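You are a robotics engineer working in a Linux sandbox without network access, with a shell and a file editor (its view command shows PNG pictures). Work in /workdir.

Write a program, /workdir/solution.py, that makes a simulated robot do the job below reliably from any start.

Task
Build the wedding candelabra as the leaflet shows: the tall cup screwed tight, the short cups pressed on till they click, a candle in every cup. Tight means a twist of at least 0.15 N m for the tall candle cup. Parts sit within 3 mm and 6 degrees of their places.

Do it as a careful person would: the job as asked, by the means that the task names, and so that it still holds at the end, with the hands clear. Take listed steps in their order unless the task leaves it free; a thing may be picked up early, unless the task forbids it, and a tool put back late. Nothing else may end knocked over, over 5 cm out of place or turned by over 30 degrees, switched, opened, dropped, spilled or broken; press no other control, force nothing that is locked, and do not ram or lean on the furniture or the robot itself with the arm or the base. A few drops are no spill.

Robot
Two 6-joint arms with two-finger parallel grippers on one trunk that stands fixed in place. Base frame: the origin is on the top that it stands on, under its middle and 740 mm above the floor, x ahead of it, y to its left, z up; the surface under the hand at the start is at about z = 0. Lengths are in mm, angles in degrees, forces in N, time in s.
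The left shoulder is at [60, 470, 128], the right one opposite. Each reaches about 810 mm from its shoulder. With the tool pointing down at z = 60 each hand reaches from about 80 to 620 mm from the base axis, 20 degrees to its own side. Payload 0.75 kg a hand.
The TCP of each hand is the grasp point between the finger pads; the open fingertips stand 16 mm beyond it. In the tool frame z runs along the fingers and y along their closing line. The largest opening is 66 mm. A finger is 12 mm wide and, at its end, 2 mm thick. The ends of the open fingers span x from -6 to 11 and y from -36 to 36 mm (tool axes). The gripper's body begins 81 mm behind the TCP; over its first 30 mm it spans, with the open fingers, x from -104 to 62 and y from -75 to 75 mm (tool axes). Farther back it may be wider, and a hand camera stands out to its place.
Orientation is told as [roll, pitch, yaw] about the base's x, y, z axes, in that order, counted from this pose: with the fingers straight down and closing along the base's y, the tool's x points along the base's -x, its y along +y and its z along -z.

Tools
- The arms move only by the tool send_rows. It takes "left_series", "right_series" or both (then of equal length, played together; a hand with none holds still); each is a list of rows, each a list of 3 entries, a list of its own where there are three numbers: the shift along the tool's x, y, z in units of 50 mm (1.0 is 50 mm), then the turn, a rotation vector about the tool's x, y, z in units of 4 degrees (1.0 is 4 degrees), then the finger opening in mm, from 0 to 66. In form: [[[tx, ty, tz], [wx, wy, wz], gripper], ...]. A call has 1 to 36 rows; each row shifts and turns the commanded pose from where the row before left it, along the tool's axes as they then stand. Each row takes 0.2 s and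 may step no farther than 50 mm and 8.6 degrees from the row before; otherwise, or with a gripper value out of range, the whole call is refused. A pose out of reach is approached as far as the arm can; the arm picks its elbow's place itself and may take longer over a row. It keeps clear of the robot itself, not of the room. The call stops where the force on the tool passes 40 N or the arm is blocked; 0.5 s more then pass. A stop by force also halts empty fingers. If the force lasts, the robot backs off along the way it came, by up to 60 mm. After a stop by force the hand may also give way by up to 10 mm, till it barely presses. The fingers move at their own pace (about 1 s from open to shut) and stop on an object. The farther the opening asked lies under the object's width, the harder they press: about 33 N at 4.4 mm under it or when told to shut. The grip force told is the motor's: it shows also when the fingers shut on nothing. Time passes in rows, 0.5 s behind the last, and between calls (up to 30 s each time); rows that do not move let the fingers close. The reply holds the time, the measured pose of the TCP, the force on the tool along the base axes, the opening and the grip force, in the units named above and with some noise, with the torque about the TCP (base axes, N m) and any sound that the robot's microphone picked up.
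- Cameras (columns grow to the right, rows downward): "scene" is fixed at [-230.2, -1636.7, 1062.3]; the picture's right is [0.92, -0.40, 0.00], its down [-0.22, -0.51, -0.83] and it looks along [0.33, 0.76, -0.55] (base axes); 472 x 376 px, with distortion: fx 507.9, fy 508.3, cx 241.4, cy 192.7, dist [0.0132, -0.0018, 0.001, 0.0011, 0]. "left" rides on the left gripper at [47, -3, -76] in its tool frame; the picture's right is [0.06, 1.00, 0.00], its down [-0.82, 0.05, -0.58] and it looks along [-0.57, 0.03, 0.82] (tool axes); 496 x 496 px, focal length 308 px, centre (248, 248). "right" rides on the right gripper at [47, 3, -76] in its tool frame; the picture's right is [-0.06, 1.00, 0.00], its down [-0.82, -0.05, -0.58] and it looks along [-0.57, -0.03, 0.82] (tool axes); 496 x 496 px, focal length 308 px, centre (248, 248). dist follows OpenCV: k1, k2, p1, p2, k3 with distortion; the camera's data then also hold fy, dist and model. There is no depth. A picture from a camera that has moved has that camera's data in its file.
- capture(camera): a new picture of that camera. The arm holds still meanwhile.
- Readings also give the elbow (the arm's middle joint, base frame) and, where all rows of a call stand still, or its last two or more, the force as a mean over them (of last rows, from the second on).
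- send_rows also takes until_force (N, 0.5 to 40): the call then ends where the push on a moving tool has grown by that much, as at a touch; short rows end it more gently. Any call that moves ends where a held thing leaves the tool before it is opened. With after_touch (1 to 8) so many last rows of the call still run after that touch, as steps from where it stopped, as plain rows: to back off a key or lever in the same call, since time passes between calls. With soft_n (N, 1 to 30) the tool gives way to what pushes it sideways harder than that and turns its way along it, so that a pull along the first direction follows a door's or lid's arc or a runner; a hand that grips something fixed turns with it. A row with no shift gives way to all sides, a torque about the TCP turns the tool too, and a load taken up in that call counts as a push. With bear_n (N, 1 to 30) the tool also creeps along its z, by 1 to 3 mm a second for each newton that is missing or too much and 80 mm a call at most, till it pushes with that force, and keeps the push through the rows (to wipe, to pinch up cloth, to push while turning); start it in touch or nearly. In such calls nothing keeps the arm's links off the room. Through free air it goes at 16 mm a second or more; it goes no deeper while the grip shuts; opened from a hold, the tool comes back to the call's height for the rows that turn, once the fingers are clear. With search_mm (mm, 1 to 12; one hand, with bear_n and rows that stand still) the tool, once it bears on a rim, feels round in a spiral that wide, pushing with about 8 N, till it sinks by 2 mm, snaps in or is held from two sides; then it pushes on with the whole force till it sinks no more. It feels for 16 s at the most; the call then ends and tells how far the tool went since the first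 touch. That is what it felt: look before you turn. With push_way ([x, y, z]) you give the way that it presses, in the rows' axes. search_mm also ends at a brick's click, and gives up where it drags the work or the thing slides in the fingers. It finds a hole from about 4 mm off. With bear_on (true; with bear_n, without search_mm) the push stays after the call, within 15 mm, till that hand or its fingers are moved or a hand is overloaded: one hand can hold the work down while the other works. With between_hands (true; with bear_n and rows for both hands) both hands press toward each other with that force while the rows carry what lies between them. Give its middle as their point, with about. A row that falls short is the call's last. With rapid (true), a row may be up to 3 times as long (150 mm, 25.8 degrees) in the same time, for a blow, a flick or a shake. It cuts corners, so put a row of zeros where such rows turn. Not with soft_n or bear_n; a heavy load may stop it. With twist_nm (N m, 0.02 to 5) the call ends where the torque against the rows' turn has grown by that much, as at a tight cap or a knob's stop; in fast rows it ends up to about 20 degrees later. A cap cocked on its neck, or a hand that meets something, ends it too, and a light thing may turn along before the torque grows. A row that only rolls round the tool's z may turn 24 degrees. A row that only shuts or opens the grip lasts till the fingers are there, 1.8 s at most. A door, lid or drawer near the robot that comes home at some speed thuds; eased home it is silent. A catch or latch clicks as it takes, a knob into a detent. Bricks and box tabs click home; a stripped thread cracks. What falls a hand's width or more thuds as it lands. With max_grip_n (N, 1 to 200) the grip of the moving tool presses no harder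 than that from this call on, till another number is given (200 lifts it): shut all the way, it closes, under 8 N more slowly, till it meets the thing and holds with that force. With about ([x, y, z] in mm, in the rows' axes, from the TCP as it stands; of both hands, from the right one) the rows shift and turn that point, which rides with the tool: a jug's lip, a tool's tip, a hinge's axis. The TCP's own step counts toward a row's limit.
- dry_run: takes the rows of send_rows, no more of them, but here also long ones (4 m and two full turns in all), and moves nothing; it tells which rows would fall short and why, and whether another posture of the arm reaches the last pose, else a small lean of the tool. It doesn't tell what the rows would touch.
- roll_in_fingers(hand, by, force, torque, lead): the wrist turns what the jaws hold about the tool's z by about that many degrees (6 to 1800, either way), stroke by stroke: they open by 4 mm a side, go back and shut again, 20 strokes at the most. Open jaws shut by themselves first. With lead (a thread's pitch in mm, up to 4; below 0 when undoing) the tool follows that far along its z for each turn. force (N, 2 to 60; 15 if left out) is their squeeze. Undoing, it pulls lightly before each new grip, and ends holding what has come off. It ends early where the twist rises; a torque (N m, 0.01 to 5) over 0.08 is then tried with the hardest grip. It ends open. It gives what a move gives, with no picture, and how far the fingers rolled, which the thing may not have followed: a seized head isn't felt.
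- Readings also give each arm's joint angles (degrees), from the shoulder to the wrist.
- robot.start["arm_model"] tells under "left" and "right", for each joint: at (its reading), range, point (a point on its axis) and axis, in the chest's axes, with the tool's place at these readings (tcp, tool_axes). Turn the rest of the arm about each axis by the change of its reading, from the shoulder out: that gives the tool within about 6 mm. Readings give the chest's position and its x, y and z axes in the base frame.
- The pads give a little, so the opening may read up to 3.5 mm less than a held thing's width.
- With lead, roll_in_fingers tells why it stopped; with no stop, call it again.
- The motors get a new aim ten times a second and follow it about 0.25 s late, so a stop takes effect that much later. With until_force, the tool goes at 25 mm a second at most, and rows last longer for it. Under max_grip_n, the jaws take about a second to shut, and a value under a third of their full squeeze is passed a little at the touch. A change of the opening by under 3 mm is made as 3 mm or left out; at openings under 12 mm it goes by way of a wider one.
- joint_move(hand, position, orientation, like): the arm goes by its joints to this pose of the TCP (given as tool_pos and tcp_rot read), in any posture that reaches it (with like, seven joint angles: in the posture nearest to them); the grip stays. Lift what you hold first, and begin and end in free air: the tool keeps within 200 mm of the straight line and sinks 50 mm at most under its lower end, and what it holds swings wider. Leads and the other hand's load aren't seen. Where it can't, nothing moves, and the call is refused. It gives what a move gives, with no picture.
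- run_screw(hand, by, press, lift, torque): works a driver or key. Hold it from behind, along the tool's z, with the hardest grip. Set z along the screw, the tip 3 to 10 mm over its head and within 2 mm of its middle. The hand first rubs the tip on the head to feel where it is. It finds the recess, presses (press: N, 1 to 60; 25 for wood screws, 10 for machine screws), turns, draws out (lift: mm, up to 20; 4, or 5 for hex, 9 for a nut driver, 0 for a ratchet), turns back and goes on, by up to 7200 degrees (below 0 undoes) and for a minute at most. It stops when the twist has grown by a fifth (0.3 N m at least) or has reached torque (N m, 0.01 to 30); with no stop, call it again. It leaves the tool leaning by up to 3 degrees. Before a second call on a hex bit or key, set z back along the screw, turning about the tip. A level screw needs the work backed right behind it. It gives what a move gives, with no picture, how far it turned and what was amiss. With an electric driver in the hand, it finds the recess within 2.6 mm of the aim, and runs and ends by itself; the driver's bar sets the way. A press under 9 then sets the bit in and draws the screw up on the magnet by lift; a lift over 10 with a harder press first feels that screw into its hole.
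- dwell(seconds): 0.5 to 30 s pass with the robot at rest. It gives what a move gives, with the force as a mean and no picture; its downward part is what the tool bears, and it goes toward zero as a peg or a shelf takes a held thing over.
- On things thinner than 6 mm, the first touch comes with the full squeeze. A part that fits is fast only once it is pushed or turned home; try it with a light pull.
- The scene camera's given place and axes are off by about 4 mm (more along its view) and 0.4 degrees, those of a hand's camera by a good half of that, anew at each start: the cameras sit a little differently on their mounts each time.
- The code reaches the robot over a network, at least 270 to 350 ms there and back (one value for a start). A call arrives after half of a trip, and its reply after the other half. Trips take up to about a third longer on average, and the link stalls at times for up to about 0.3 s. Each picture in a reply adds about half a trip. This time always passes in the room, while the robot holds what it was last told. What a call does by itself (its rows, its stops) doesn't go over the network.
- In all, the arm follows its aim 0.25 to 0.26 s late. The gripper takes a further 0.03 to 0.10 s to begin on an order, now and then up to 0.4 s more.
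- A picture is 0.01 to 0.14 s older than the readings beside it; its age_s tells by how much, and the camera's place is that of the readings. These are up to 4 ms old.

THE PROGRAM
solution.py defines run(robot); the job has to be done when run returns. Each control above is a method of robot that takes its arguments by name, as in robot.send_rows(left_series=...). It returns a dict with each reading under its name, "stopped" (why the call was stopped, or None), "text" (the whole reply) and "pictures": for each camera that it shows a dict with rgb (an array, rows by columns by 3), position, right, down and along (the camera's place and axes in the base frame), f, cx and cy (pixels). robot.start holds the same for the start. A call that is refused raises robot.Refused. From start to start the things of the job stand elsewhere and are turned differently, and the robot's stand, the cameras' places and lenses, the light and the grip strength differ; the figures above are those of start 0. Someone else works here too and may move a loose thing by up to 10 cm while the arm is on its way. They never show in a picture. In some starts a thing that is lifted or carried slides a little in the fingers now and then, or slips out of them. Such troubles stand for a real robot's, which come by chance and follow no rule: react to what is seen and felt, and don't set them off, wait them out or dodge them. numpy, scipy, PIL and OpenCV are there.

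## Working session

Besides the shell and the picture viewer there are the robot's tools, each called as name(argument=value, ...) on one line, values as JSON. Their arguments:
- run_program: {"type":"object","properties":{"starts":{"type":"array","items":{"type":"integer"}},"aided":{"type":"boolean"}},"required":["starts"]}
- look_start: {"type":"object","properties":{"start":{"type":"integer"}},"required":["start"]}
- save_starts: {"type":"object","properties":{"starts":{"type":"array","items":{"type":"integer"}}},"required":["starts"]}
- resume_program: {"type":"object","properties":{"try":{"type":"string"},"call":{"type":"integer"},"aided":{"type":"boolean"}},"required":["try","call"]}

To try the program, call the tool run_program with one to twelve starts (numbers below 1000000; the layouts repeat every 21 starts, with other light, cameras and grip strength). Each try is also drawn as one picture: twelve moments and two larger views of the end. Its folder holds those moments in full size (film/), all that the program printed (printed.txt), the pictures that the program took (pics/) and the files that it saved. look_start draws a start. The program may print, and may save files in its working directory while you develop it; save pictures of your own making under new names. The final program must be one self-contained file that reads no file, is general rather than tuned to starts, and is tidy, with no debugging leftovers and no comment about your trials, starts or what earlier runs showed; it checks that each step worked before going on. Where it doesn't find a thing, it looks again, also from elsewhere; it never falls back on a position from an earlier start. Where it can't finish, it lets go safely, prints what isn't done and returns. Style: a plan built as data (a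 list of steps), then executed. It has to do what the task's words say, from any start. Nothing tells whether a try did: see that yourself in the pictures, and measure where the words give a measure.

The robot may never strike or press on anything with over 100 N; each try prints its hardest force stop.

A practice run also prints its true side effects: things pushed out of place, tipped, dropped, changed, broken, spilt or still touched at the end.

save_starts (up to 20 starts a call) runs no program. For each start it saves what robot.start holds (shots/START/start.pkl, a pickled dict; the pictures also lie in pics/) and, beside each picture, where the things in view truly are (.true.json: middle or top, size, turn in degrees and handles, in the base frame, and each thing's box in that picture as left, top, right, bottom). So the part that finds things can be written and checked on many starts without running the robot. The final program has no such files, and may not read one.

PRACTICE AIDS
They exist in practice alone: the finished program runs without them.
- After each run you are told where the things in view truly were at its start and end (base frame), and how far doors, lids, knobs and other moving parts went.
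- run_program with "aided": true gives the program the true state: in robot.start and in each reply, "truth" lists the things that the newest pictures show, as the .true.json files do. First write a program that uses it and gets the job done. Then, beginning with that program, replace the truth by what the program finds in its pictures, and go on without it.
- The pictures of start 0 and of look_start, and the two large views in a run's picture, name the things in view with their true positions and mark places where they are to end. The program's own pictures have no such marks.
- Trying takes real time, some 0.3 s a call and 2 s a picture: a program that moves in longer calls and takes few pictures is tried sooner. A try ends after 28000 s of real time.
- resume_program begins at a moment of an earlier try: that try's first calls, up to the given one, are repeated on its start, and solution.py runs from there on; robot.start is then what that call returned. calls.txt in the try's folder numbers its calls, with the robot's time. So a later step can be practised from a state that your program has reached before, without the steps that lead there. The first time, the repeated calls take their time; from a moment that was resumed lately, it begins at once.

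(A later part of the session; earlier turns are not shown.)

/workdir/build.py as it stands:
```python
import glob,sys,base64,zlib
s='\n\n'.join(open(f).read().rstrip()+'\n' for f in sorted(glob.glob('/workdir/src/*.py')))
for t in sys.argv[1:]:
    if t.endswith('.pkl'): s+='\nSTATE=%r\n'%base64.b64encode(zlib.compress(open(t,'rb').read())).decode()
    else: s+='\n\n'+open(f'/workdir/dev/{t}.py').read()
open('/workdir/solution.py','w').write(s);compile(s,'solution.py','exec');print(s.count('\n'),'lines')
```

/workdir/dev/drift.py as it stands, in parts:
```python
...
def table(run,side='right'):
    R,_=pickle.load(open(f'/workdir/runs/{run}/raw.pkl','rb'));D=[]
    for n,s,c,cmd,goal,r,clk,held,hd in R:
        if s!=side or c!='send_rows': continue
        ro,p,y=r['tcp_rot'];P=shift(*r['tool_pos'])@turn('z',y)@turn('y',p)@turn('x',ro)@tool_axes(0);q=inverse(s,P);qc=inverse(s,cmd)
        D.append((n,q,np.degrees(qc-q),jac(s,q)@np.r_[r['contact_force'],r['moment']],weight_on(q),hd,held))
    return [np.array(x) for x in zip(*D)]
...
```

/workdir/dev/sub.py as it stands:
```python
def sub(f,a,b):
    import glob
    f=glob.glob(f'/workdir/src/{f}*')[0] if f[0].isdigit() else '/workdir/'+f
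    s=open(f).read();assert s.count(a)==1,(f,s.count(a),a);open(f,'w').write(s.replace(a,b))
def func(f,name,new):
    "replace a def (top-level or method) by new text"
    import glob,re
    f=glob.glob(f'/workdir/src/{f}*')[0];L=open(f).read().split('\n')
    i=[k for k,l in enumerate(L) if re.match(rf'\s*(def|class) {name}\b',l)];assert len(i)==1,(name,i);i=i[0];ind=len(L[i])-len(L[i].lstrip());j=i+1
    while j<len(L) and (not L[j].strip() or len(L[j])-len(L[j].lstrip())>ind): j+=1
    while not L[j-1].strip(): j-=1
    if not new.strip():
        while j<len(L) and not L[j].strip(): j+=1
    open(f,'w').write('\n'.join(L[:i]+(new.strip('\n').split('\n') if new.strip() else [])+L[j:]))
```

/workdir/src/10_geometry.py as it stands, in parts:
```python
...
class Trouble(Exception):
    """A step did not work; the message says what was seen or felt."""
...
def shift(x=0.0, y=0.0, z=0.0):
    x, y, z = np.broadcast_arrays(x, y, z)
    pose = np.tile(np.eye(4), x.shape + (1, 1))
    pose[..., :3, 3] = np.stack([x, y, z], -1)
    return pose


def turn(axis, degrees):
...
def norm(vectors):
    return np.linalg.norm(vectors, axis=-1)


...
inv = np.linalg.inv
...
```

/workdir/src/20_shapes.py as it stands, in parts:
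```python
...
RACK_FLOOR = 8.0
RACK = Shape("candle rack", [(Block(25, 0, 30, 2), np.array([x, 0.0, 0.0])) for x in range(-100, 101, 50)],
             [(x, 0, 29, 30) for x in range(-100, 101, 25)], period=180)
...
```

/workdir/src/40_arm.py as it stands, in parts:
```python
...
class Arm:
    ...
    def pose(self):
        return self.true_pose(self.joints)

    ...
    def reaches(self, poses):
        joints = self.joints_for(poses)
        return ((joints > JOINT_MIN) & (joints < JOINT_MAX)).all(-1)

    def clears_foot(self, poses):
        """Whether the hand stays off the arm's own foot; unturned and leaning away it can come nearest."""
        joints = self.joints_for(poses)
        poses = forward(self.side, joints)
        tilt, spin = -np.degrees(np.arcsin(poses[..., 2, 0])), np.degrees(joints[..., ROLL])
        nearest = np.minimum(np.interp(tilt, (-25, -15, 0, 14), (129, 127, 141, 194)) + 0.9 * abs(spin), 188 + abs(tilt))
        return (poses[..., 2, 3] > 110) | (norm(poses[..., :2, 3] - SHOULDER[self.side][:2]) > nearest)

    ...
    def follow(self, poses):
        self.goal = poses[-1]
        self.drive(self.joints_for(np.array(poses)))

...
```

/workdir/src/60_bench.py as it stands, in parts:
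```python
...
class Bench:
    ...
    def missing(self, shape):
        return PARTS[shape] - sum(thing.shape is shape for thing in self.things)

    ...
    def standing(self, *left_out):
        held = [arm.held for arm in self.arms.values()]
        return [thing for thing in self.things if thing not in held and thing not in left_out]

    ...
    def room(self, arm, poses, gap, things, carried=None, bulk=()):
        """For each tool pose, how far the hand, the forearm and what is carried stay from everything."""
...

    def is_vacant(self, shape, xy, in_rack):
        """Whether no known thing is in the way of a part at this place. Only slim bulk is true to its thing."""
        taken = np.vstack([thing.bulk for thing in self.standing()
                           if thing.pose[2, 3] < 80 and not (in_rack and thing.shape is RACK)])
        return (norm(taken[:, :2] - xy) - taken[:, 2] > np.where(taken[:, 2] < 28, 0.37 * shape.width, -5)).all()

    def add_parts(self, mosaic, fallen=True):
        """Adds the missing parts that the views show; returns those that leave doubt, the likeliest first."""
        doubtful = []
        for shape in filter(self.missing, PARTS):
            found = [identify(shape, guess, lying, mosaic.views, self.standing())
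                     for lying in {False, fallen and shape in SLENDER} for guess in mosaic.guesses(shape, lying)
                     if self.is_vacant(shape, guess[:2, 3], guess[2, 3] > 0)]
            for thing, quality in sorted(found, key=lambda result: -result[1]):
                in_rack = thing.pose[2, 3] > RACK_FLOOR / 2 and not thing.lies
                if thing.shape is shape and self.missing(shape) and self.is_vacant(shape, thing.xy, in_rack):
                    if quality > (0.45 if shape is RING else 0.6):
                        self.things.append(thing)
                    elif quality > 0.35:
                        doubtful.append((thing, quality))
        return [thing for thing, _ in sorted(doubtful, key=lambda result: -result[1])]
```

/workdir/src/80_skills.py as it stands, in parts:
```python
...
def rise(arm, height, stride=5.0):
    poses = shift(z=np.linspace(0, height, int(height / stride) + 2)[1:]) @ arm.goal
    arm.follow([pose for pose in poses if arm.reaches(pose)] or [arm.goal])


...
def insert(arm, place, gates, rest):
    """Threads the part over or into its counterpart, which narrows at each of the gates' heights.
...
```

```bash
cd /workdir && python3 - <<'E'
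import sys;sys.path.insert(0,'/workdir/dev')
from sub import *
func('60','is_vacant','''
    def is_vacant(self, xy, radius, in_rack):
        """Whether no known thing takes up this place on the table. Only slim bulk is true to its thing."""
        taken = np.vstack([thing.bulk for thing in self.standing()
                           if thing.pose[2, 3] < 80 and not (in_rack and thing.shape is RACK)])
        return (norm(taken[:, :2] - xy) - taken[:, 2] > np.where(taken[:, 2] < 28, radius, -5)).all()
''')
sub('60','self.is_vacant(shape, guess[:2, 3], guess[2, 3] > 0)','self.is_vacant(guess[:2, 3], 0, guess[2, 3] > 0)')
sub('60','''                in_rack = thing.pose[2, 3] > RACK_FLOOR / 2 and not thing.lies
                if thing.shape is shape and self.missing(shape) and self.is_vacant(shape, thing.xy, in_rack):
''','''                radius, in_rack = (0, False) if thing.lies else (0.37 * shape.width, thing.pose[2, 3] > RACK_FLOOR / 2)
                if thing.shape is shape and self.missing(shape) and self.is_vacant(thing.xy, radius, in_rack):
''')
E
cat > dev/tail_drop.py <<'E'
DROPS={'column':[1],'tall cup':[1],'short cup':[2,5],'candle':[2,5]};COUNT={};_take=take
def take(b,m):
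    lying=m.thing.lies;_take(b,m);a=m.arm;n=m.thing.shape.name
    if lying: return
    COUNT[n]=COUNT.get(n,0)+1
    if COUNT[n] in DROPS.get(n,()):
        r=np.random.default_rng(DEV.calls);rise(a,r.uniform(1,15));v=r.uniform(0,12);w=r.uniform(2,5)
        for _ in range(50):
            c=shift(*a.goal[:3,3]);az=turn('z',r.uniform(0,360));P=[shift(*(az[:3,0]*v*k))@c@az@turn('y',-w*k)@inv(az)@inv(c)@a.goal for k in range(1,7)]
            if a.reaches(np.array(P)).all() and a.clears_foot(np.array(P)).all() and az[1,0]*(a.goal[1,3]+200)<0 and b.room(a,np.array(P),a.gap+15,b.standing(),a.held).min()>4: break
        else: say('no drop');return
        say('FORCED DROP',n);a.follow(P[:4]);a.opening=m.thing.shape.width+15
        try: a.follow(P[4:]+[P[-1]]*2)
        finally: a.opening=0
        raise Trouble('forced drop')
E
python3 build.py tail_dev tail_all tail_drop
```

```text
2001 lines
```

run_program(starts=[29,30,31,32,33,34], aided=true)

```text
start 29: the program ran to its end; ended at 1245 s after 644 calls; force stops 0; side effects: none; picture: runs/032_start29/film.png
truly, at the start (base frame, mm): marble plinth middle [330.0, -211.0, 58.0], turned -90.0 degrees; rose ring middle [455.0, -415.0, 19.0], turned -90.0 degrees; candelabra column middle [502.0, -529.0, 28.0], turned 106.0 degrees; candelabra crosspiece middle [264.0, -437.0, 18.0], turned -32.0 degrees; drip dish middle [127.0, -114.0, 7.0], turned -131.0 degrees; drip dish middle [195.0, 105.0, 7.0], turned 0.0 degrees; drip dish middle [376.0, -93.0, 7.0], turned 154.0 degrees; drip dish middle [350.0, 94.0, 7.0], turned -97.0 degrees; dinner candle middle [457.0, -114.0, 63.0], turned -90.0 degrees; dinner candle middle [457.0, -64.0, 63.0], turned -90.0 degrees; dinner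 candle middle [457.0, -14.0, 63.0], turned -90.0 degrees; dinner candle middle [457.0, 36.0, 63.0], turned -90.0 degrees; dinner candle middle [457.0, 86.0, 63.0], turned -90.0 degrees; tall candle cup middle [480.0, -590.0, 30.0], turned 81.0 degrees; short candle cup middle [314.0, -8.0, 20.0], turned -107.0 degrees; short candle cup middle [165.0, -193.0, 20.0], turned 177.0 degrees
truly, at the end (base frame, mm): marble plinth middle [330.0, -211.0, 58.0], turned -90.0 degrees; rose ring middle [330.0, -209.0, 43.0], turned -91.0 degrees; candelabra column middle [541.0, -484.0, 16.0], turned 138.0 degrees; candelabra crosspiece middle [264.0, -437.0, 18.0], turned -32.0 degrees; drip dish middle [127.0, -114.0, 7.0], turned -131.0 degrees; drip dish middle [195.0, 105.0, 7.0], turned 0.0 degrees; drip dish middle [376.0, -93.0, 7.0], turned 154.0 degrees; drip dish middle [350.0, 94.0, 7.0], turned -97.0 degrees; dinner candle middle [457.0, -114.0, 63.0], turned -90.0 degrees; dinner candle middle [457.0, -64.0, 63.0], turned -90.0 degrees; dinner candle middle [457.0, -14.0, 63.0], turned -90.0 degrees; dinner candle middle [457.0, 36.0, 63.0], turned -90.0 degrees; dinner candle middle [457.0, 86.0, 63.0], turned -90.0 degrees; tall candle cup middle [480.0, -590.0, 30.0], turned 81.0 degrees; short candle cup middle [314.0, -8.0, 20.0], turned -107.0 degrees; short candle cup middle [165.0, -193.0, 20.0], turned 177.0 degrees
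column: forced drop
column: no column is to be seen
column: no column is to be seen
column: no column is to be seen
column: no column is to be seen
column: no column is to be seen
column: no column is to be seen
Giving up: the column cannot be put in its place. Not done: column, crosspiece, tall cup, far drip dish, left drip dish, right drip dish, near drip dish, far short cup, left short cup, right short cup, near short cup, far candle, left candle, middle candle, right candle, near candle.

start 30: the program ran to its end; ended at 2904 s after 1499 calls; force stops 0; side effects: none; picture: runs/032_start30/film.png
truly, at the start (base frame, mm): marble plinth middle [356.0, -319.0, 58.0], turned -87.0 degrees; rose ring middle [455.0, -515.0, 19.0], turned -90.0 degrees; candelabra column middle [254.0, -725.0, 28.0], turned 42.0 degrees; candelabra crosspiece middle [253.0, -533.0, 18.0], turned -58.0 degrees; drip dish middle [63.0, -176.0, 7.0], turned 172.0 degrees; drip dish middle [146.0, 6.0, 7.0], turned 144.0 degrees; drip dish middle [169.0, -325.0, 7.0], turned 42.0 degrees; drip dish middle [543.0, -7.0, 7.0], turned 165.0 degrees; dinner candle middle [439.0, -166.0, 63.0], turned -83.0 degrees; dinner candle middle [433.0, -117.0, 63.0], turned -83.0 degrees; dinner candle middle [427.0, -67.0, 63.0], turned -83.0 degrees; dinner candle middle [421.0, -17.0, 63.0], turned -83.0 degrees; dinner candle middle [414.0, 32.0, 63.0], turned -83.0 degrees; tall candle cup middle [500.0, -634.0, 30.0], turned -113.0 degrees; short candle cup middle [465.0, -269.0, 20.0], turned -158.0 degrees; short candle cup middle [234.0, -203.0, 20.0], turned 129.0 degrees
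truly, at the end (base frame, mm): marble plinth middle [355.0, -319.0, 58.0], turned -88.0 degrees; rose ring middle [357.0, -320.0, 43.0], turned -87.0 degrees; candelabra column middle [356.0, -318.0, 62.0], turned 122.0 degrees; candelabra crosspiece middle [356.0, -319.0, 108.0], turned 2.0 degrees; drip dish middle [352.0, -234.0, 119.0], turned 121.0 degrees; drip dish middle [441.0, -316.0, 118.0], turned 107.0 degrees; drip dish middle [360.0, -404.0, 118.0], turned 43.0 degrees; drip dish middle [271.0, -322.0, 118.0], turned 159.0 degrees; dinner candle middle [439.0, -166.0, 63.0], turned -83.0 degrees; dinner candle middle [433.0, -117.0, 63.0], turned -83.0 degrees; dinner candle middle [427.0, -67.0, 63.0], turned -83.0 degrees; dinner candle middle [421.0, -17.0, 63.0], turned -83.0 degrees; dinner candle middle [414.0, 32.0, 63.0], turned -83.0 degrees; tall candle cup middle [355.0, -319.0, 135.0], turned -95.0 degrees; short candle cup middle [441.0, -316.0, 136.0], turned -165.0 degrees; short candle cup middle [360.0, -404.0, 136.0], turned 76.0 degrees
column: forced drop
crosspiece: forced drop
tall cup: forced drop
right short cup: forced drop
near short cup: no hand can bring a short cup to its place
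near short cup: no hand can bring a short cup to its place
near short cup: no hand can bring a short cup to its place
near short cup: no hand can bring a short cup to its place
near short cup: no hand can bring a short cup to its place
near short cup: no hand can bring a short cup to its place
near short cup: no hand can bring a short cup to its place
Giving up: the near short cup cannot be put in its place. Not done: near short cup, far candle, left candle, middle candle, right candle, near candle.

start 31: the program ran to its end; ended at 1366 s after 735 calls; force stops 0; side effects: none; picture: runs/032_start31/film.png
truly, at the start (base frame, mm): marble plinth middle [353.0, -136.0, 58.0], turned -90.0 degrees; rose ring middle [431.0, -338.0, 19.0], turned 179.0 degrees; candelabra column middle [497.0, -457.0, 28.0], turned -82.0 degrees; candelabra crosspiece middle [229.0, -359.0, 18.0], turned 3.0 degrees; drip dish middle [227.0, -69.0, 7.0], turned 71.0 degrees; drip dish middle [129.0, 183.0, 7.0], turned 168.0 degrees; drip dish middle [148.0, 57.0, 7.0], turned -113.0 degrees; drip dish middle [242.0, 100.0, 7.0], turned 80.0 degrees; dinner candle middle [486.0, -5.0, 63.0], turned -84.0 degrees; dinner candle middle [481.0, 45.0, 63.0], turned -84.0 degrees; dinner candle middle [476.0, 95.0, 63.0], turned -84.0 degrees; dinner candle middle [470.0, 145.0, 63.0], turned -84.0 degrees; dinner candle middle [465.0, 194.0, 63.0], turned -84.0 degrees; tall candle cup middle [269.0, -527.0, 30.0], turned -14.0 degrees; short candle cup middle [202.0, -180.0, 20.0], turned 109.0 degrees; short candle cup middle [472.0, -133.0, 20.0], turned 101.0 degrees
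truly, at the end (base frame, mm): marble plinth middle [354.0, -136.0, 58.0], turned -90.0 degrees; rose ring middle [354.0, -134.0, 43.0], turned 179.0 degrees; candelabra column middle [355.0, -136.0, 62.0], turned -70.0 degrees; candelabra crosspiece middle [354.0, -136.0, 108.0], turned 0.0 degrees; drip dish middle [227.0, -69.0, 7.0], turned 71.0 degrees; drip dish middle [129.0, 183.0, 7.0], turned 168.0 degrees; drip dish middle [148.0, 57.0, 7.0], turned -113.0 degrees; drip dish middle [242.0, 100.0, 7.0], turned 80.0 degrees; dinner candle middle [486.0, -5.0, 63.0], turned -84.0 degrees; dinner candle middle [481.0, 45.0, 63.0], turned -84.0 degrees; dinner candle middle [476.0, 95.0, 63.0], turned -84.0 degrees; dinner candle middle [470.0, 145.0, 63.0], turned -84.0 degrees; dinner candle middle [465.0, 194.0, 63.0], turned -84.0 degrees; tall candle cup middle [201.0, -468.0, 14.0], turned 120.0 degrees; short candle cup middle [202.0, -180.0, 20.0], turned 109.0 degrees; short candle cup middle [392.0, -463.0, 20.0], turned -97.0 degrees
column: forced drop
crosspiece: forced drop
tall cup: forced drop
tall cup: no hand can bring a tall cup to its place
tall cup: no hand can bring a tall cup to its place
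tall cup: no hand can bring a tall cup to its place
tall cup: no hand can bring a tall cup to its place
tall cup: no hand can bring a tall cup to its place
tall cup: no hand can bring a tall cup to its place
Giving up: the tall cup cannot be put in its place. Not done: tall cup, far drip dish, left drip dish, right drip dish, near drip dish, far short cup, left short cup, right short cup, near short cup, far candle, left candle, middle candle, right candle, near candle.

start 32: the program ran to its end; ended at 3021 s after 1630 calls; force stops 0; side effects: none; picture: runs/032_start32/film.png
truly, at the start (base frame, mm): marble plinth middle [409.0, -133.0, 58.0], turned -92.0 degrees; rose ring middle [429.0, -298.0, 19.0], turned 94.0 degrees; candelabra column middle [224.0, -415.0, 28.0], turned 59.0 degrees; candelabra crosspiece middle [212.0, -235.0, 18.0], turned -79.0 degrees; drip dish middle [144.0, 20.0, 7.0], turned 59.0 degrees; drip dish middle [155.0, 122.0, 7.0], turned 12.0 degrees; drip dish middle [235.0, 122.0, 7.0], turned -4.0 degrees; drip dish middle [319.0, 213.0, 7.0], turned -162.0 degrees; dinner candle middle [460.0, -11.0, 63.0], turned -77.0 degrees; dinner candle middle [449.0, 38.0, 63.0], turned -77.0 degrees; dinner candle middle [438.0, 87.0, 63.0], turned -77.0 degrees; dinner candle middle [427.0, 135.0, 63.0], turned -77.0 degrees; dinner candle middle [417.0, 184.0, 63.0], turned -77.0 degrees; tall candle cup middle [342.0, -442.0, 30.0], turned 162.0 degrees; short candle cup middle [291.0, -84.0, 20.0], turned 34.0 degrees; short candle cup middle [88.0, -58.0, 20.0], turned 67.0 degrees
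truly, at the end (base frame, mm): marble plinth middle [410.0, -134.0, 58.0], turned -94.0 degrees; rose ring middle [411.0, -133.0, 43.0], turned 86.0 degrees; candelabra column middle [411.0, -134.0, 62.0], turned 171.0 degrees; candelabra crosspiece middle [410.0, -134.0, 108.0], turned -93.0 degrees; drip dish middle [495.0, -138.0, 118.0], turned 17.0 degrees; drip dish middle [415.0, -49.0, 118.0], turned -1.0 degrees; drip dish middle [405.0, -218.0, 118.0], turned -28.0 degrees; drip dish middle [325.0, -129.0, 118.0], turned 45.0 degrees; dinner candle middle [315.0, 108.0, 55.0], turned -122.0 degrees; dinner candle middle [449.0, 38.0, 63.0], turned -77.0 degrees; dinner candle middle [438.0, 87.0, 63.0], turned -77.0 degrees; dinner candle middle [427.0, 135.0, 63.0], turned -77.0 degrees; dinner candle middle [417.0, 184.0, 63.0], turned -77.0 degrees; tall candle cup middle [410.0, -134.0, 135.0], turned -150.0 degrees; short candle cup middle [495.0, -139.0, 136.0], turned 35.0 degrees; short candle cup middle [32.0, -68.0, 14.0], turned 90.0 degrees
column: forced drop
tall cup: forced drop
far short cup: forced drop
far short cup: the hand meets something on its way down
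right short cup: forced drop
near short cup: forced drop
near short cup: the right arm stopped short: stopped in row 15 (right hand): the held thing left the tool; the commanded pose is now the measured one
near short cup: the left arm stopped short: stopped in row 10 (left hand): the held thing left the tool; the commanded pose is now the measured one
near short cup: the left arm stopped short: stopped in row 6 (left hand): the held thing left the tool; the commanded pose is now the measured one
near short cup: no hand can bring a short cup to its place
near short cup: no short cup is to be seen
near short cup: no short cup is to be seen
Giving up: the near short cup cannot be put in its place. Not done: near short cup, far candle, left candle, middle candle, right candle, near candle.

start 33: the program ran to its end; ended at 2641 s after 1462 calls; force stops 0; side effects: none; picture: runs/032_start33/film.png
truly, at the start (base frame, mm): marble plinth middle [334.0, -128.0, 58.0], turned -92.0 degrees; rose ring middle [455.0, -315.0, 19.0], turned -90.0 degrees; candelabra column middle [309.0, -503.0, 28.0], turned 49.0 degrees; candelabra crosspiece middle [273.0, -319.0, 18.0], turned -47.0 degrees; drip dish middle [264.0, 105.0, 7.0], turned -21.0 degrees; drip dish middle [131.0, -7.0, 7.0], turned 145.0 degrees; drip dish middle [552.0, 168.0, 7.0], turned 33.0 degrees; drip dish middle [292.0, 217.0, 7.0], turned 39.0 degrees; dinner candle middle [445.0, -5.0, 63.0], turned -90.0 degrees; dinner candle middle [445.0, 45.0, 63.0], turned -90.0 degrees; dinner candle middle [445.0, 95.0, 63.0], turned -90.0 degrees; dinner candle middle [445.0, 145.0, 63.0], turned -90.0 degrees; dinner candle middle [445.0, 195.0, 63.0], turned -90.0 degrees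; tall candle cup middle [496.0, -448.0, 30.0], turned -114.0 degrees; short candle cup middle [218.0, -35.0, 20.0], turned -113.0 degrees; short candle cup middle [302.0, 18.0, 20.0], turned 93.0 degrees
truly, at the end (base frame, mm): marble plinth middle [334.0, -129.0, 58.0], turned -92.0 degrees; rose ring middle [335.0, -128.0, 43.0], turned -92.0 degrees; candelabra column middle [335.0, -129.0, 62.0], turned -159.0 degrees; candelabra crosspiece middle [334.0, -129.0, 108.0], turned -2.0 degrees; drip dish middle [337.0, -44.0, 118.0], turned -38.0 degrees; drip dish middle [419.0, -132.0, 118.0], turned 103.0 degrees; drip dish middle [331.0, -214.0, 118.0], turned -19.0 degrees; drip dish middle [249.0, -127.0, 118.0], turned -42.0 degrees; dinner candle middle [445.0, -5.0, 63.0], turned -90.0 degrees; dinner candle middle [445.0, 45.0, 63.0], turned -90.0 degrees; dinner candle middle [445.0, 95.0, 63.0], turned -90.0 degrees; dinner candle middle [445.0, 145.0, 63.0], turned -90.0 degrees; dinner candle middle [445.0, 195.0, 63.0], turned -90.0 degrees; tall candle cup middle [334.0, -129.0, 135.0], turned -127.0 degrees; short candle cup middle [222.0, -148.0, 14.0], turned -125.0 degrees; short candle cup middle [419.0, -132.0, 136.0], turned 84.0 degrees
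rose ring: the rose ring is not where it was
column: forced drop
crosspiece: the right arm stopped short: stopped in row 11 (right hand): the held thing left the tool; the commanded pose is now the measured one
crosspiece: forced drop
tall cup: forced drop
tall cup: the right arm stopped short: stopped in row 12 (right hand): the held thing left the tool; the commanded pose is now the measured one
right short cup: forced drop
near short cup: no hand can bring a short cup to its place
near short cup: no hand can bring a short cup to its place
near short cup: no hand can bring a short cup to its place
near short cup: no hand can bring a short cup to its place
near short cup: no hand can bring a short cup to its place
near short cup: no hand can bring a short cup to its place
near short cup: no hand can bring a short cup to its place
Giving up: the near short cup cannot be put in its place. Not done: near short cup, far candle, left candle, middle candle, right candle, near candle.

start 34: the program ran to its end; ended at 3307 s after 1781 calls; force stops 0; side effects: none; picture: runs/032_start34/film.png
truly, at the start (base frame, mm): marble plinth middle [360.0, -130.0, 58.0], turned -90.0 degrees; rose ring middle [455.0, -315.0, 19.0], turned -90.0 degrees; candelabra column middle [250.0, -21.0, 28.0], turned -169.0 degrees; candelabra crosspiece middle [283.0, -317.0, 18.0], turned -42.0 degrees; drip dish middle [239.0, 61.0, 7.0], turned 44.0 degrees; drip dish middle [240.0, 200.0, 7.0], turned -113.0 degrees; drip dish middle [352.0, 101.0, 7.0], turned 29.0 degrees; drip dish middle [479.0, -99.0, 7.0], turned -15.0 degrees; dinner candle middle [451.0, -5.0, 63.0], turned -99.0 degrees; dinner candle middle [459.0, 44.0, 63.0], turned -99.0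 degrees; dinner candle middle [467.0, 93.0, 63.0], turned -99.0 degrees; dinner candle middle [476.0, 143.0, 63.0], turned -99.0 degrees; dinner candle middle [484.0, 192.0, 63.0], turned -99.0 degrees; tall candle cup middle [351.0, -533.0, 30.0], turned 130.0 degrees; short candle cup middle [330.0, -17.0, 20.0], turned -4.0 degrees; short candle cup middle [380.0, -20.0, 20.0], turned -174.0 degrees
truly, at the end (base frame, mm): marble plinth middle [358.0, -132.0, 58.0], turned -91.0 degrees; rose ring middle [358.0, -131.0, 43.0], turned -91.0 degrees; candelabra column middle [358.0, -133.0, 62.0], turned -165.0 degrees; candelabra crosspiece middle [359.0, -132.0, 108.0], turned -1.0 degrees; drip dish middle [359.0, -47.0, 118.0], turned 24.0 degrees; drip dish middle [274.0, -131.0, 118.0], turned -145.0 degrees; drip dish middle [358.0, -216.0, 118.0], turned 18.0 degrees; drip dish middle [444.0, -132.0, 118.0], turned 175.0 degrees; dinner candle middle [150.0, -57.0, 55.0], turned -80.0 degrees; dinner candle middle [485.0, 33.0, 40.0], turned -44.0 degrees; dinner candle middle [467.0, 93.0, 63.0], turned -100.0 degrees; dinner candle middle [476.0, 143.0, 63.0], turned -99.0 degrees; dinner candle middle [484.0, 192.0, 63.0], turned -99.0 degrees; tall candle cup middle [358.0, -132.0, 135.0], turned -136.0 degrees; short candle cup middle [364.0, -43.0, 21.0], turned -15.0 degrees; short candle cup middle [360.0, -47.0, 136.0], turned -20.0 degrees
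column: forced drop
crosspiece: forced drop
tall cup: forced drop
tall cup: no hand can bring a tall cup to its place
left short cup: forced drop
left short cup: the short cup is not where it was
near short cup: no hand can bring a short cup to its place
near short cup: no hand can bring a short cup to its place
near short cup: forced drop
near short cup: no hand can bring a short cup to its place
near short cup: no hand can bring a short cup to its place
near short cup: no hand can bring a short cup to its place
near short cup: no hand can bring a short cup to its place
Giving up: the near short cup cannot be put in its place. Not done: near short cup, far candle, left candle, middle candle, right candle, near candle.
```

```bash
cd /workdir && f(){ grep -a "^STEP\|FORCED\|^!!\|identify.*q0.[6-9]\|>> take\|SLID\|>> let_go" runs/032_start$1/log.txt | cut -c1-175 | uniq; }; f 32 | sed -n '/near short cup: forced/,$p' | head -30; echo; f 33 | sed -n '/^STEP 2/,/^STEP 4/p' | head -40
```

```text
!! near short cup: forced drop
   identify candle lying -> candle q0.67 [ 119.4 -123.0] lean 87
>> take candle right [141.9 -73.4   7.6] [ 81.2 331.7  22.9 -15.5  21.0   0.1] -> [ 70.4 620.2  21.8  19.6  24.0  -0.0] cost 1.0
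!! near short cup: the right arm stopped short: stopped in row 15 (right hand): the held thing left the tool; the commanded pose is now the measured one
   identify candle  -> candle q0.74 [436.6  87.8] lean 0
   identify candle lying -> candle q0.86 [209.2  43.4] lean 90
>> take candle left [201.1 -10.5   9.0] [-69.1 429.9  20.7 -29.5  37.9  -0.0] -> [-57.1 383.1  79.7 -32.9 -52.0   0.0] cost 3.9
!! near short cup: the left arm stopped short: stopped in row 10 (left hand): the held thing left the tool; the commanded pose is now the measured one
   identify candle lying -> candle q0.86 [209.4  45.6] lean 90
>> take candle left [199.9  -8.1   9.2] [-68.9 428.1  20.5 -31.0  38.2   0.0] -> [-56.4 415.0  79.7 -43.6 -52.0  -0.0] cost 4.3
!! near short cup: the left arm stopped short: stopped in row 6 (left hand): the held thing left the tool; the commanded pose is now the measured one
   identify candle lying -> candle q0.85 [208.5 101.0] lean 90
>> take candle left [196.1  48.0   9.7] [-65.9 377.3  21.0 -37.3  38.3   0.0] -> [-55.7 446.8  79.7 -54.3 -52.0  -0.0] cost 5.2
>> let_go candle at [316.0 112.0   0.0] off [-2.3 -1.1  0.5]
!! near short cup: no hand can bring a short cup to its place
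!! near short cup: no short cup is to be seen
!! Giving up: the near short cup cannot be put in its place. Not done: near short cup, far candle, left candle, middle candle, right candle, near candle.

STEP 2 crosspiece clock 573.1
>> take short cup right [ 204.4 -103.9   -0.0] [ 68.5 397.0  32.6   1.5  10.0  -0.0] -> [ -4.9 212.2  32.6   4.9  10.0  -0.0] cost 1.7
!! crosspiece: the right arm stopped short: stopped in row 11 (right hand): the held thing left the tool; the commanded pose is now the measured one
   identify short cup  -> short cup q0.91 [ 200.2 -103.6] lean 0
>> take short cup right [302.2  19.8  -0.0] [ 63.7 549.8  32.6   6.3  10.0  -0.0] -> [ 75.7 554.5  32.6   4.3  10.0  -0.0] cost 1.7
>> let_go short cup at [196.0  64.0   0.0] off [ 2.9 -0.2 -0.4]
>> take short cup right [ 200.2 -103.6   -0.0] [ 69.1 395.8  32.6   0.9  10.0  -0.0] -> [ -4.9 212.2  32.6   4.9  10.0  -0.0] cost 1.7
FORCED DROP short cup
!! crosspiece: forced drop
   identify short cup lying -> short cup q0.75 [ 149.6 -109.0] lean 88
>> take short cup right [ 169.0 -108.5   12.9] [ 78.9 367.5  16.5 102.4 -36.1   0.0] -> [ 65.1 665.3  38.3  14.9  52.0  -0.0] cost 3.3
#465 held short cup moved [ 3.3 -0.3 -5.1  0.3 -5.6 -0.3] SLID q 0.61 0.88
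>> let_go short cup at [340.0 136.0   0.0] off [ 1.0  1.8 -1.3]
>> take crosspiece right [ 272.6 -317.3   -0.0] [ 35.2 264.5  16.0 -37.0  -0.0  -0.0] -> [ 51.4 443.9 106.0  -8.2   0.0   0.0] cost 0.6
>> let_go crosspiece at [ 334.5 -125.9   90.0] off [-0.4 -0.6  0.2]
STEP 3 tall cup clock 911.0
>> take tall cup right [ 495.4 -446.0   -0.0] [  3.2 436.0  53.0   6.8   0.0   0.0] -> [ 51.4 439.7 157.0   7.0   0.0  -0.0] cost 0.0
FORCED DROP tall cup
!! tall cup: forced drop
   identify tall cup lying -> tall cup q0.83 [ 420.3 -416.9] lean 86
>> take tall cup right [ 450.1 -416.4    9.5] [  8.9 341.0  16.8  -8.0   4.4  -0.0] -> [ 58.5 260.6  19.5  31.5   8.0  -0.0] cost 3.2
#618 held tall cup moved [-2.4 -0.0 -2.2  0.0 15.3  0.2] SLID q 0.31 0.84
>> let_go tall cup at [ 196.0 -194.2   15.5] off [ 2.2 -0.6  1.4]
>> take tall cup right [ 196.0 -194.2   15.5] [ 58.2 258.1  20.0  31.8  38.0  -0.0] -> [ -5.1 213.3  56.5  -4.9 -52.0  -0.0] cost 2.9
#644 held tall cup moved [-3.4  0.1 -2.3  0.6  5.2  0.7] SLID q 0.40 0.74
>> let_go tall cup at [ 268.0 -488.0    0.0] off [-0.3 -0.1 -0.7]
>> take tall cup right [ 268.0 -488.0    0.0] [ -4.9 208.8  53.0   4.9   0.0  -0.0] -> [ 51.4 439.8 157.0   6.9   0.0   0.0] cost 0.0
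!! tall cup: the right arm stopped short: stopped in row 12 (right hand): the held thing left the tool; the commanded pose is now the measured one
   identify tall cup lying -> tall cup q0.82 [ 341.0 -525.8] lean 86
>> take tall cup right [ 346.9 -496.6   10.9] [-16.6 287.6  18.5 -84.9 -41.3  -0.1] -> [ 79.9 636.0  57.0  10.1  45.0  -0.0] cost 1.1
>> let_go tall cup at [172.0 160.0   0.0] off [ 2.5  0.3 -0.7]
>> take tall cup left [172.0 160.0   0.0] [-70.1 329.6  53.0   0.1  15.0  -0.0] -> [-83.6 577.6  53.0   3.6  15.0   0.0] cost 1.5
>> let_go tall cup at [ 124.0 -104.0    0.0] off [-1.3 -2.1 -0.3]
>> take tall cup right [ 124.0 -104.0    0.0] [ 80.1 371.6  53.0  -0.1   0.0  -0.0] -> [ 51.4 439.8 157.0   6.9   0.0  -0.0] cost 0.0
>> let_go tall cup at [ 334.0 -126.6  110.1] off [ 0.3 -0.7  0.5]
STEP 4 far drip dish clock 1537.1
```

```bash
cd /workdir && ls && wc -l src/*.py && cat build.py && ls runs | tail -20
```

```text
bak
build.py
dev
mont.py
pics
runs
shots
solution.py
src
start0
view
  143 src/10_geometry.py
  199 src/20_shapes.py
  290 src/30_vision.py
  193 src/40_arm.py
  103 src/50_calibration.py
  299 src/60_bench.py
  142 src/70_grips.py
  273 src/80_skills.py
  208 src/90_plan.py
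 1850 total
import glob,sys,base64,zlib
s='\n\n'.join(open(f).read().rstrip()+'\n' for f in sorted(glob.glob('/workdir/src/*.py')))
for t in sys.argv[1:]:
    if t.endswith('.pkl'): s+='\nSTATE=%r\n'%base64.b64encode(zlib.compress(open(t,'rb').read())).decode()
    else: s+='\n\n'+open(f'/workdir/dev/{t}.py').read()
open('/workdir/solution.py','w').write(s);compile(s,'solution.py','exec');print(s.count('\n'),'lines')
029_start14
029_start16
029_start17
029_start18
029_start21
029_start22
029_start23
029_start24
029_start8
030_start25
030_start26
030_start27
030_start28
031_start27
032_start29
032_start30
032_start31
032_start32
032_start33
032_start34
```

```bash
cd /workdir && cat src/70_grips.py
```

```text
# ---------------------------------------------------------------- choosing grips

PAD = 3.5       # the middle of the finger pads lies this far along the tool's x
SQUEEZE = {RING: 25, COLUMN: 40, CROSSPIECE: 40, TALL_CUP: 40, DISH: 20, SHORT_CUP: 40, CANDLE: 20}
# the tilts at which a part can be held, the best one first
TILTS = {RING: (15, 0, 30), COLUMN: (15, 0, 30, 45), CROSSPIECE: (10, 0, 20), TALL_CUP: (0, 15, 30, 45),
         DISH: (15, 0, 30, 42), SHORT_CUP: (10, 0, 20, 30, 45), CANDLE: (30, 15, 22, 38, 45)}
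BACKWARD = (-15, -25)       # further tilts, to fetch a part from beside an arm's foot
# tilts from the axis of a part that lies: to set it on its foot, and to lay it elsewhere
RIGHTING = (45, 52, 60, -45, -52)
ACROSS = tuple(sign * tilt for sign in (1, -1) for tilt in range(50, 131, 16))


@dataclass
class Move:
    """How one arm takes a thing and sets it down."""
    thing: Thing
    arm: Arm
    grip: np.ndarray        # the tool's pose in the thing's frame
    spin: np.ndarray        # the turn about its own axis after which the grip applies to it as it lies
    place: np.ndarray
    cost: float


def opening_for(shape):
    return shape.width + 12


def release_for(shape):
    return shape.width + (5 if shape is RING else 9)


def grips_on(thing, tilts):
    """Tool poses in the part's frame, each with a cost."""
    def grip(hold, tilt):
        return hold @ shift(z=shape.grip_height) @ tool_axes(0, tilt) @ shift(0 if shape is TALL_CUP else -PAD)

    def off_table(tilt):
        """How far the fingers have to stay back from a part that lies."""
        angle = np.radians(tilt)
        return 16 - (shape.width / 2 - 2.5 - 8 * abs(np.cos(angle))) / abs(np.sin(angle))

    shape = thing.shape
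    if thing.lies:
        return [(grip(np.eye(4), tilt) @ shift(z=-off_table(tilt)), 0) for tilt in tilts]
    if shape is RING:
        holds = [turn("z", rose) @ shift(ROSES[0, 0]) @ turn("z", yaw) for rose in (0, 45) for yaw in (90, 270)]
    else:
        holds = [turn("z", 45 * (shape is CROSSPIECE))]
    return [(grip(hold, tilt), ((tilt - tilts[0]) / 22) ** 2) for hold in holds for tilt in tilts]


def spins_of(shape):
    return turn("z", np.arange(0, 360, shape.period or 10.0))


def hardship(bench, arm, poses, lift, gap, things, bulk=()):
    """What it costs to work in each of these tool poses and to rise from it; endless where that can't be done."""
    costs = np.full(len(poses), np.inf)
    level = abs(poses[:, 2, 1]) < 0.15
    possible = level & arm.reaches(poses) & arm.reaches(shift(z=lift) @ poses) & arm.clears_foot(poses)
    if possible.any():
        poses = poses[possible]
        room = bench.room(arm, poses, gap, things, bulk=bulk)
        _, _, elbow, roll, wrist, spin = np.degrees(arm.joints_for(shift(z=lift) @ poses)).T
        strain = ((roll / 50) ** 2 + (spin / 70) ** 2 + (np.maximum(52 - elbow, 0) / 10) ** 2
                  + (np.maximum(28 - wrist, 0) / 10) ** 2)
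        for failed in arm.failed:
            strain += 6 * (norm((poses - failed)[:, :3] @ (50, 50, 50, 1)) < 25)
        costs[possible] = np.where((room > 1.5) & (abs(spin) < 115), strain + (np.maximum(15 - room, 0) / 5) ** 2, np.inf)
    return costs


def lift_for(shape):
    return 50 if shape is CANDLE else 40


def plan_move(bench, thing, place, entry, sides, tilts=None, bulk=()):
    """The best way for one arm to bring the thing to a place, into which it sinks by entry; None if there is none.

    The thing must also be free to be taken from among the further bulk given.
    """
    shape, others, spins, moves = thing.shape, bench.standing(thing), spins_of(thing.shape), []
    for side, (grip, cost) in product(sides, grips_on(thing, tilts or TILTS[shape])):
        arm = bench.arms[side]
        taking = hardship(bench, arm, thing.pose @ spins @ grip, lift_for(shape), opening_for(shape), others, bulk)
        if taking.min() < np.inf:
            setting = hardship(bench, arm, place @ spins @ grip, entry + 25, release_for(shape),
                               bench.beside(place, thing), bulk)
            moves += [Move(thing, arm, grip, spins[i], place @ spins[j], cost + taking[i] + setting[j] + (side == "left"))
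                      for i in np.argsort(taking)[:2] for j in np.argsort(setting)[:2]]
    for move in sorted(moves, key=lambda move: move.cost)[:8]:
        start = shift(z=lift_for(shape)) @ thing.pose @ move.spin @ move.grip
        goal = shift(z=entry + 20) @ move.place @ move.grip
        carried = Thing(shape, inv(move.grip))
        if move.cost < np.inf and bench.route(move.arm, start, goal, shape.width, others, carried, least=4):
            return move
    return None


def cheapest(moves):
    return min(filter(None, moves), key=lambda move: move.cost, default=None)


def plan_via(bench, thing, stops, tilts, onward):
    """The best move to one of the stops, counting the further move that onward() finds from there."""
    source, moves = thing.pose, []
    for stop in stops:
        first = plan_move(bench, thing, stop, 0, SHOULDER, tilts)
        thing.pose = stop
        second = first and onward()
        thing.pose = source
        if second:
            first.cost += second.cost
            moves.append(first)
    return cheapest(moves)


def plan_relay(bench, thing, place, entry, tilts=None, bulk=()):
    """The best way to bring the thing to a free spot, from which the right arm can take it on to its place."""
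    far_left = thing.xy[1] > bench.plinth.xy[1] + 90
    spots = bench.free_spots(thing.shape, (210, -30) if far_left else (270, bench.plinth.xy[1] - 200), bulk)
    return plan_via(bench, thing, spots, TILTS[thing.shape] + BACKWARD,
                    lambda: plan_move(bench, thing, place, entry, ["right"], tilts, bulk))


def plan_righting(bench, thing):
    """The best way to set a part that lies on its foot; failing that, to lay it so that this can be done."""
    def righting():
        return cheapest(plan_move(bench, thing, spot, 0, SHOULDER, RIGHTING) for spot in spots)

    spots = [spot for y in (-560, -200, 100) for spot in bench.free_spots(thing.shape, (280, y), most=4)]
    stops = [spot @ turn("z", yaw) @ thing.shape.on_side() for spot in spots[::2] for yaw in range(0, 360, 90)]
    return righting() or plan_via(bench, thing, stops, ACROSS, righting)


def easiest_turn(bench, arm, place, entry):
    """The place, turned about its axis to suit the way the arm holds the part; None if no turn will do."""
    shape = arm.held.shape
    places = place @ spins_of(shape)
    costs = hardship(bench, arm, places @ inv(arm.held.pose), entry + 15, release_for(shape), bench.beside(place))
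    return places[costs.argmin()] if costs.min() < np.inf else None
```

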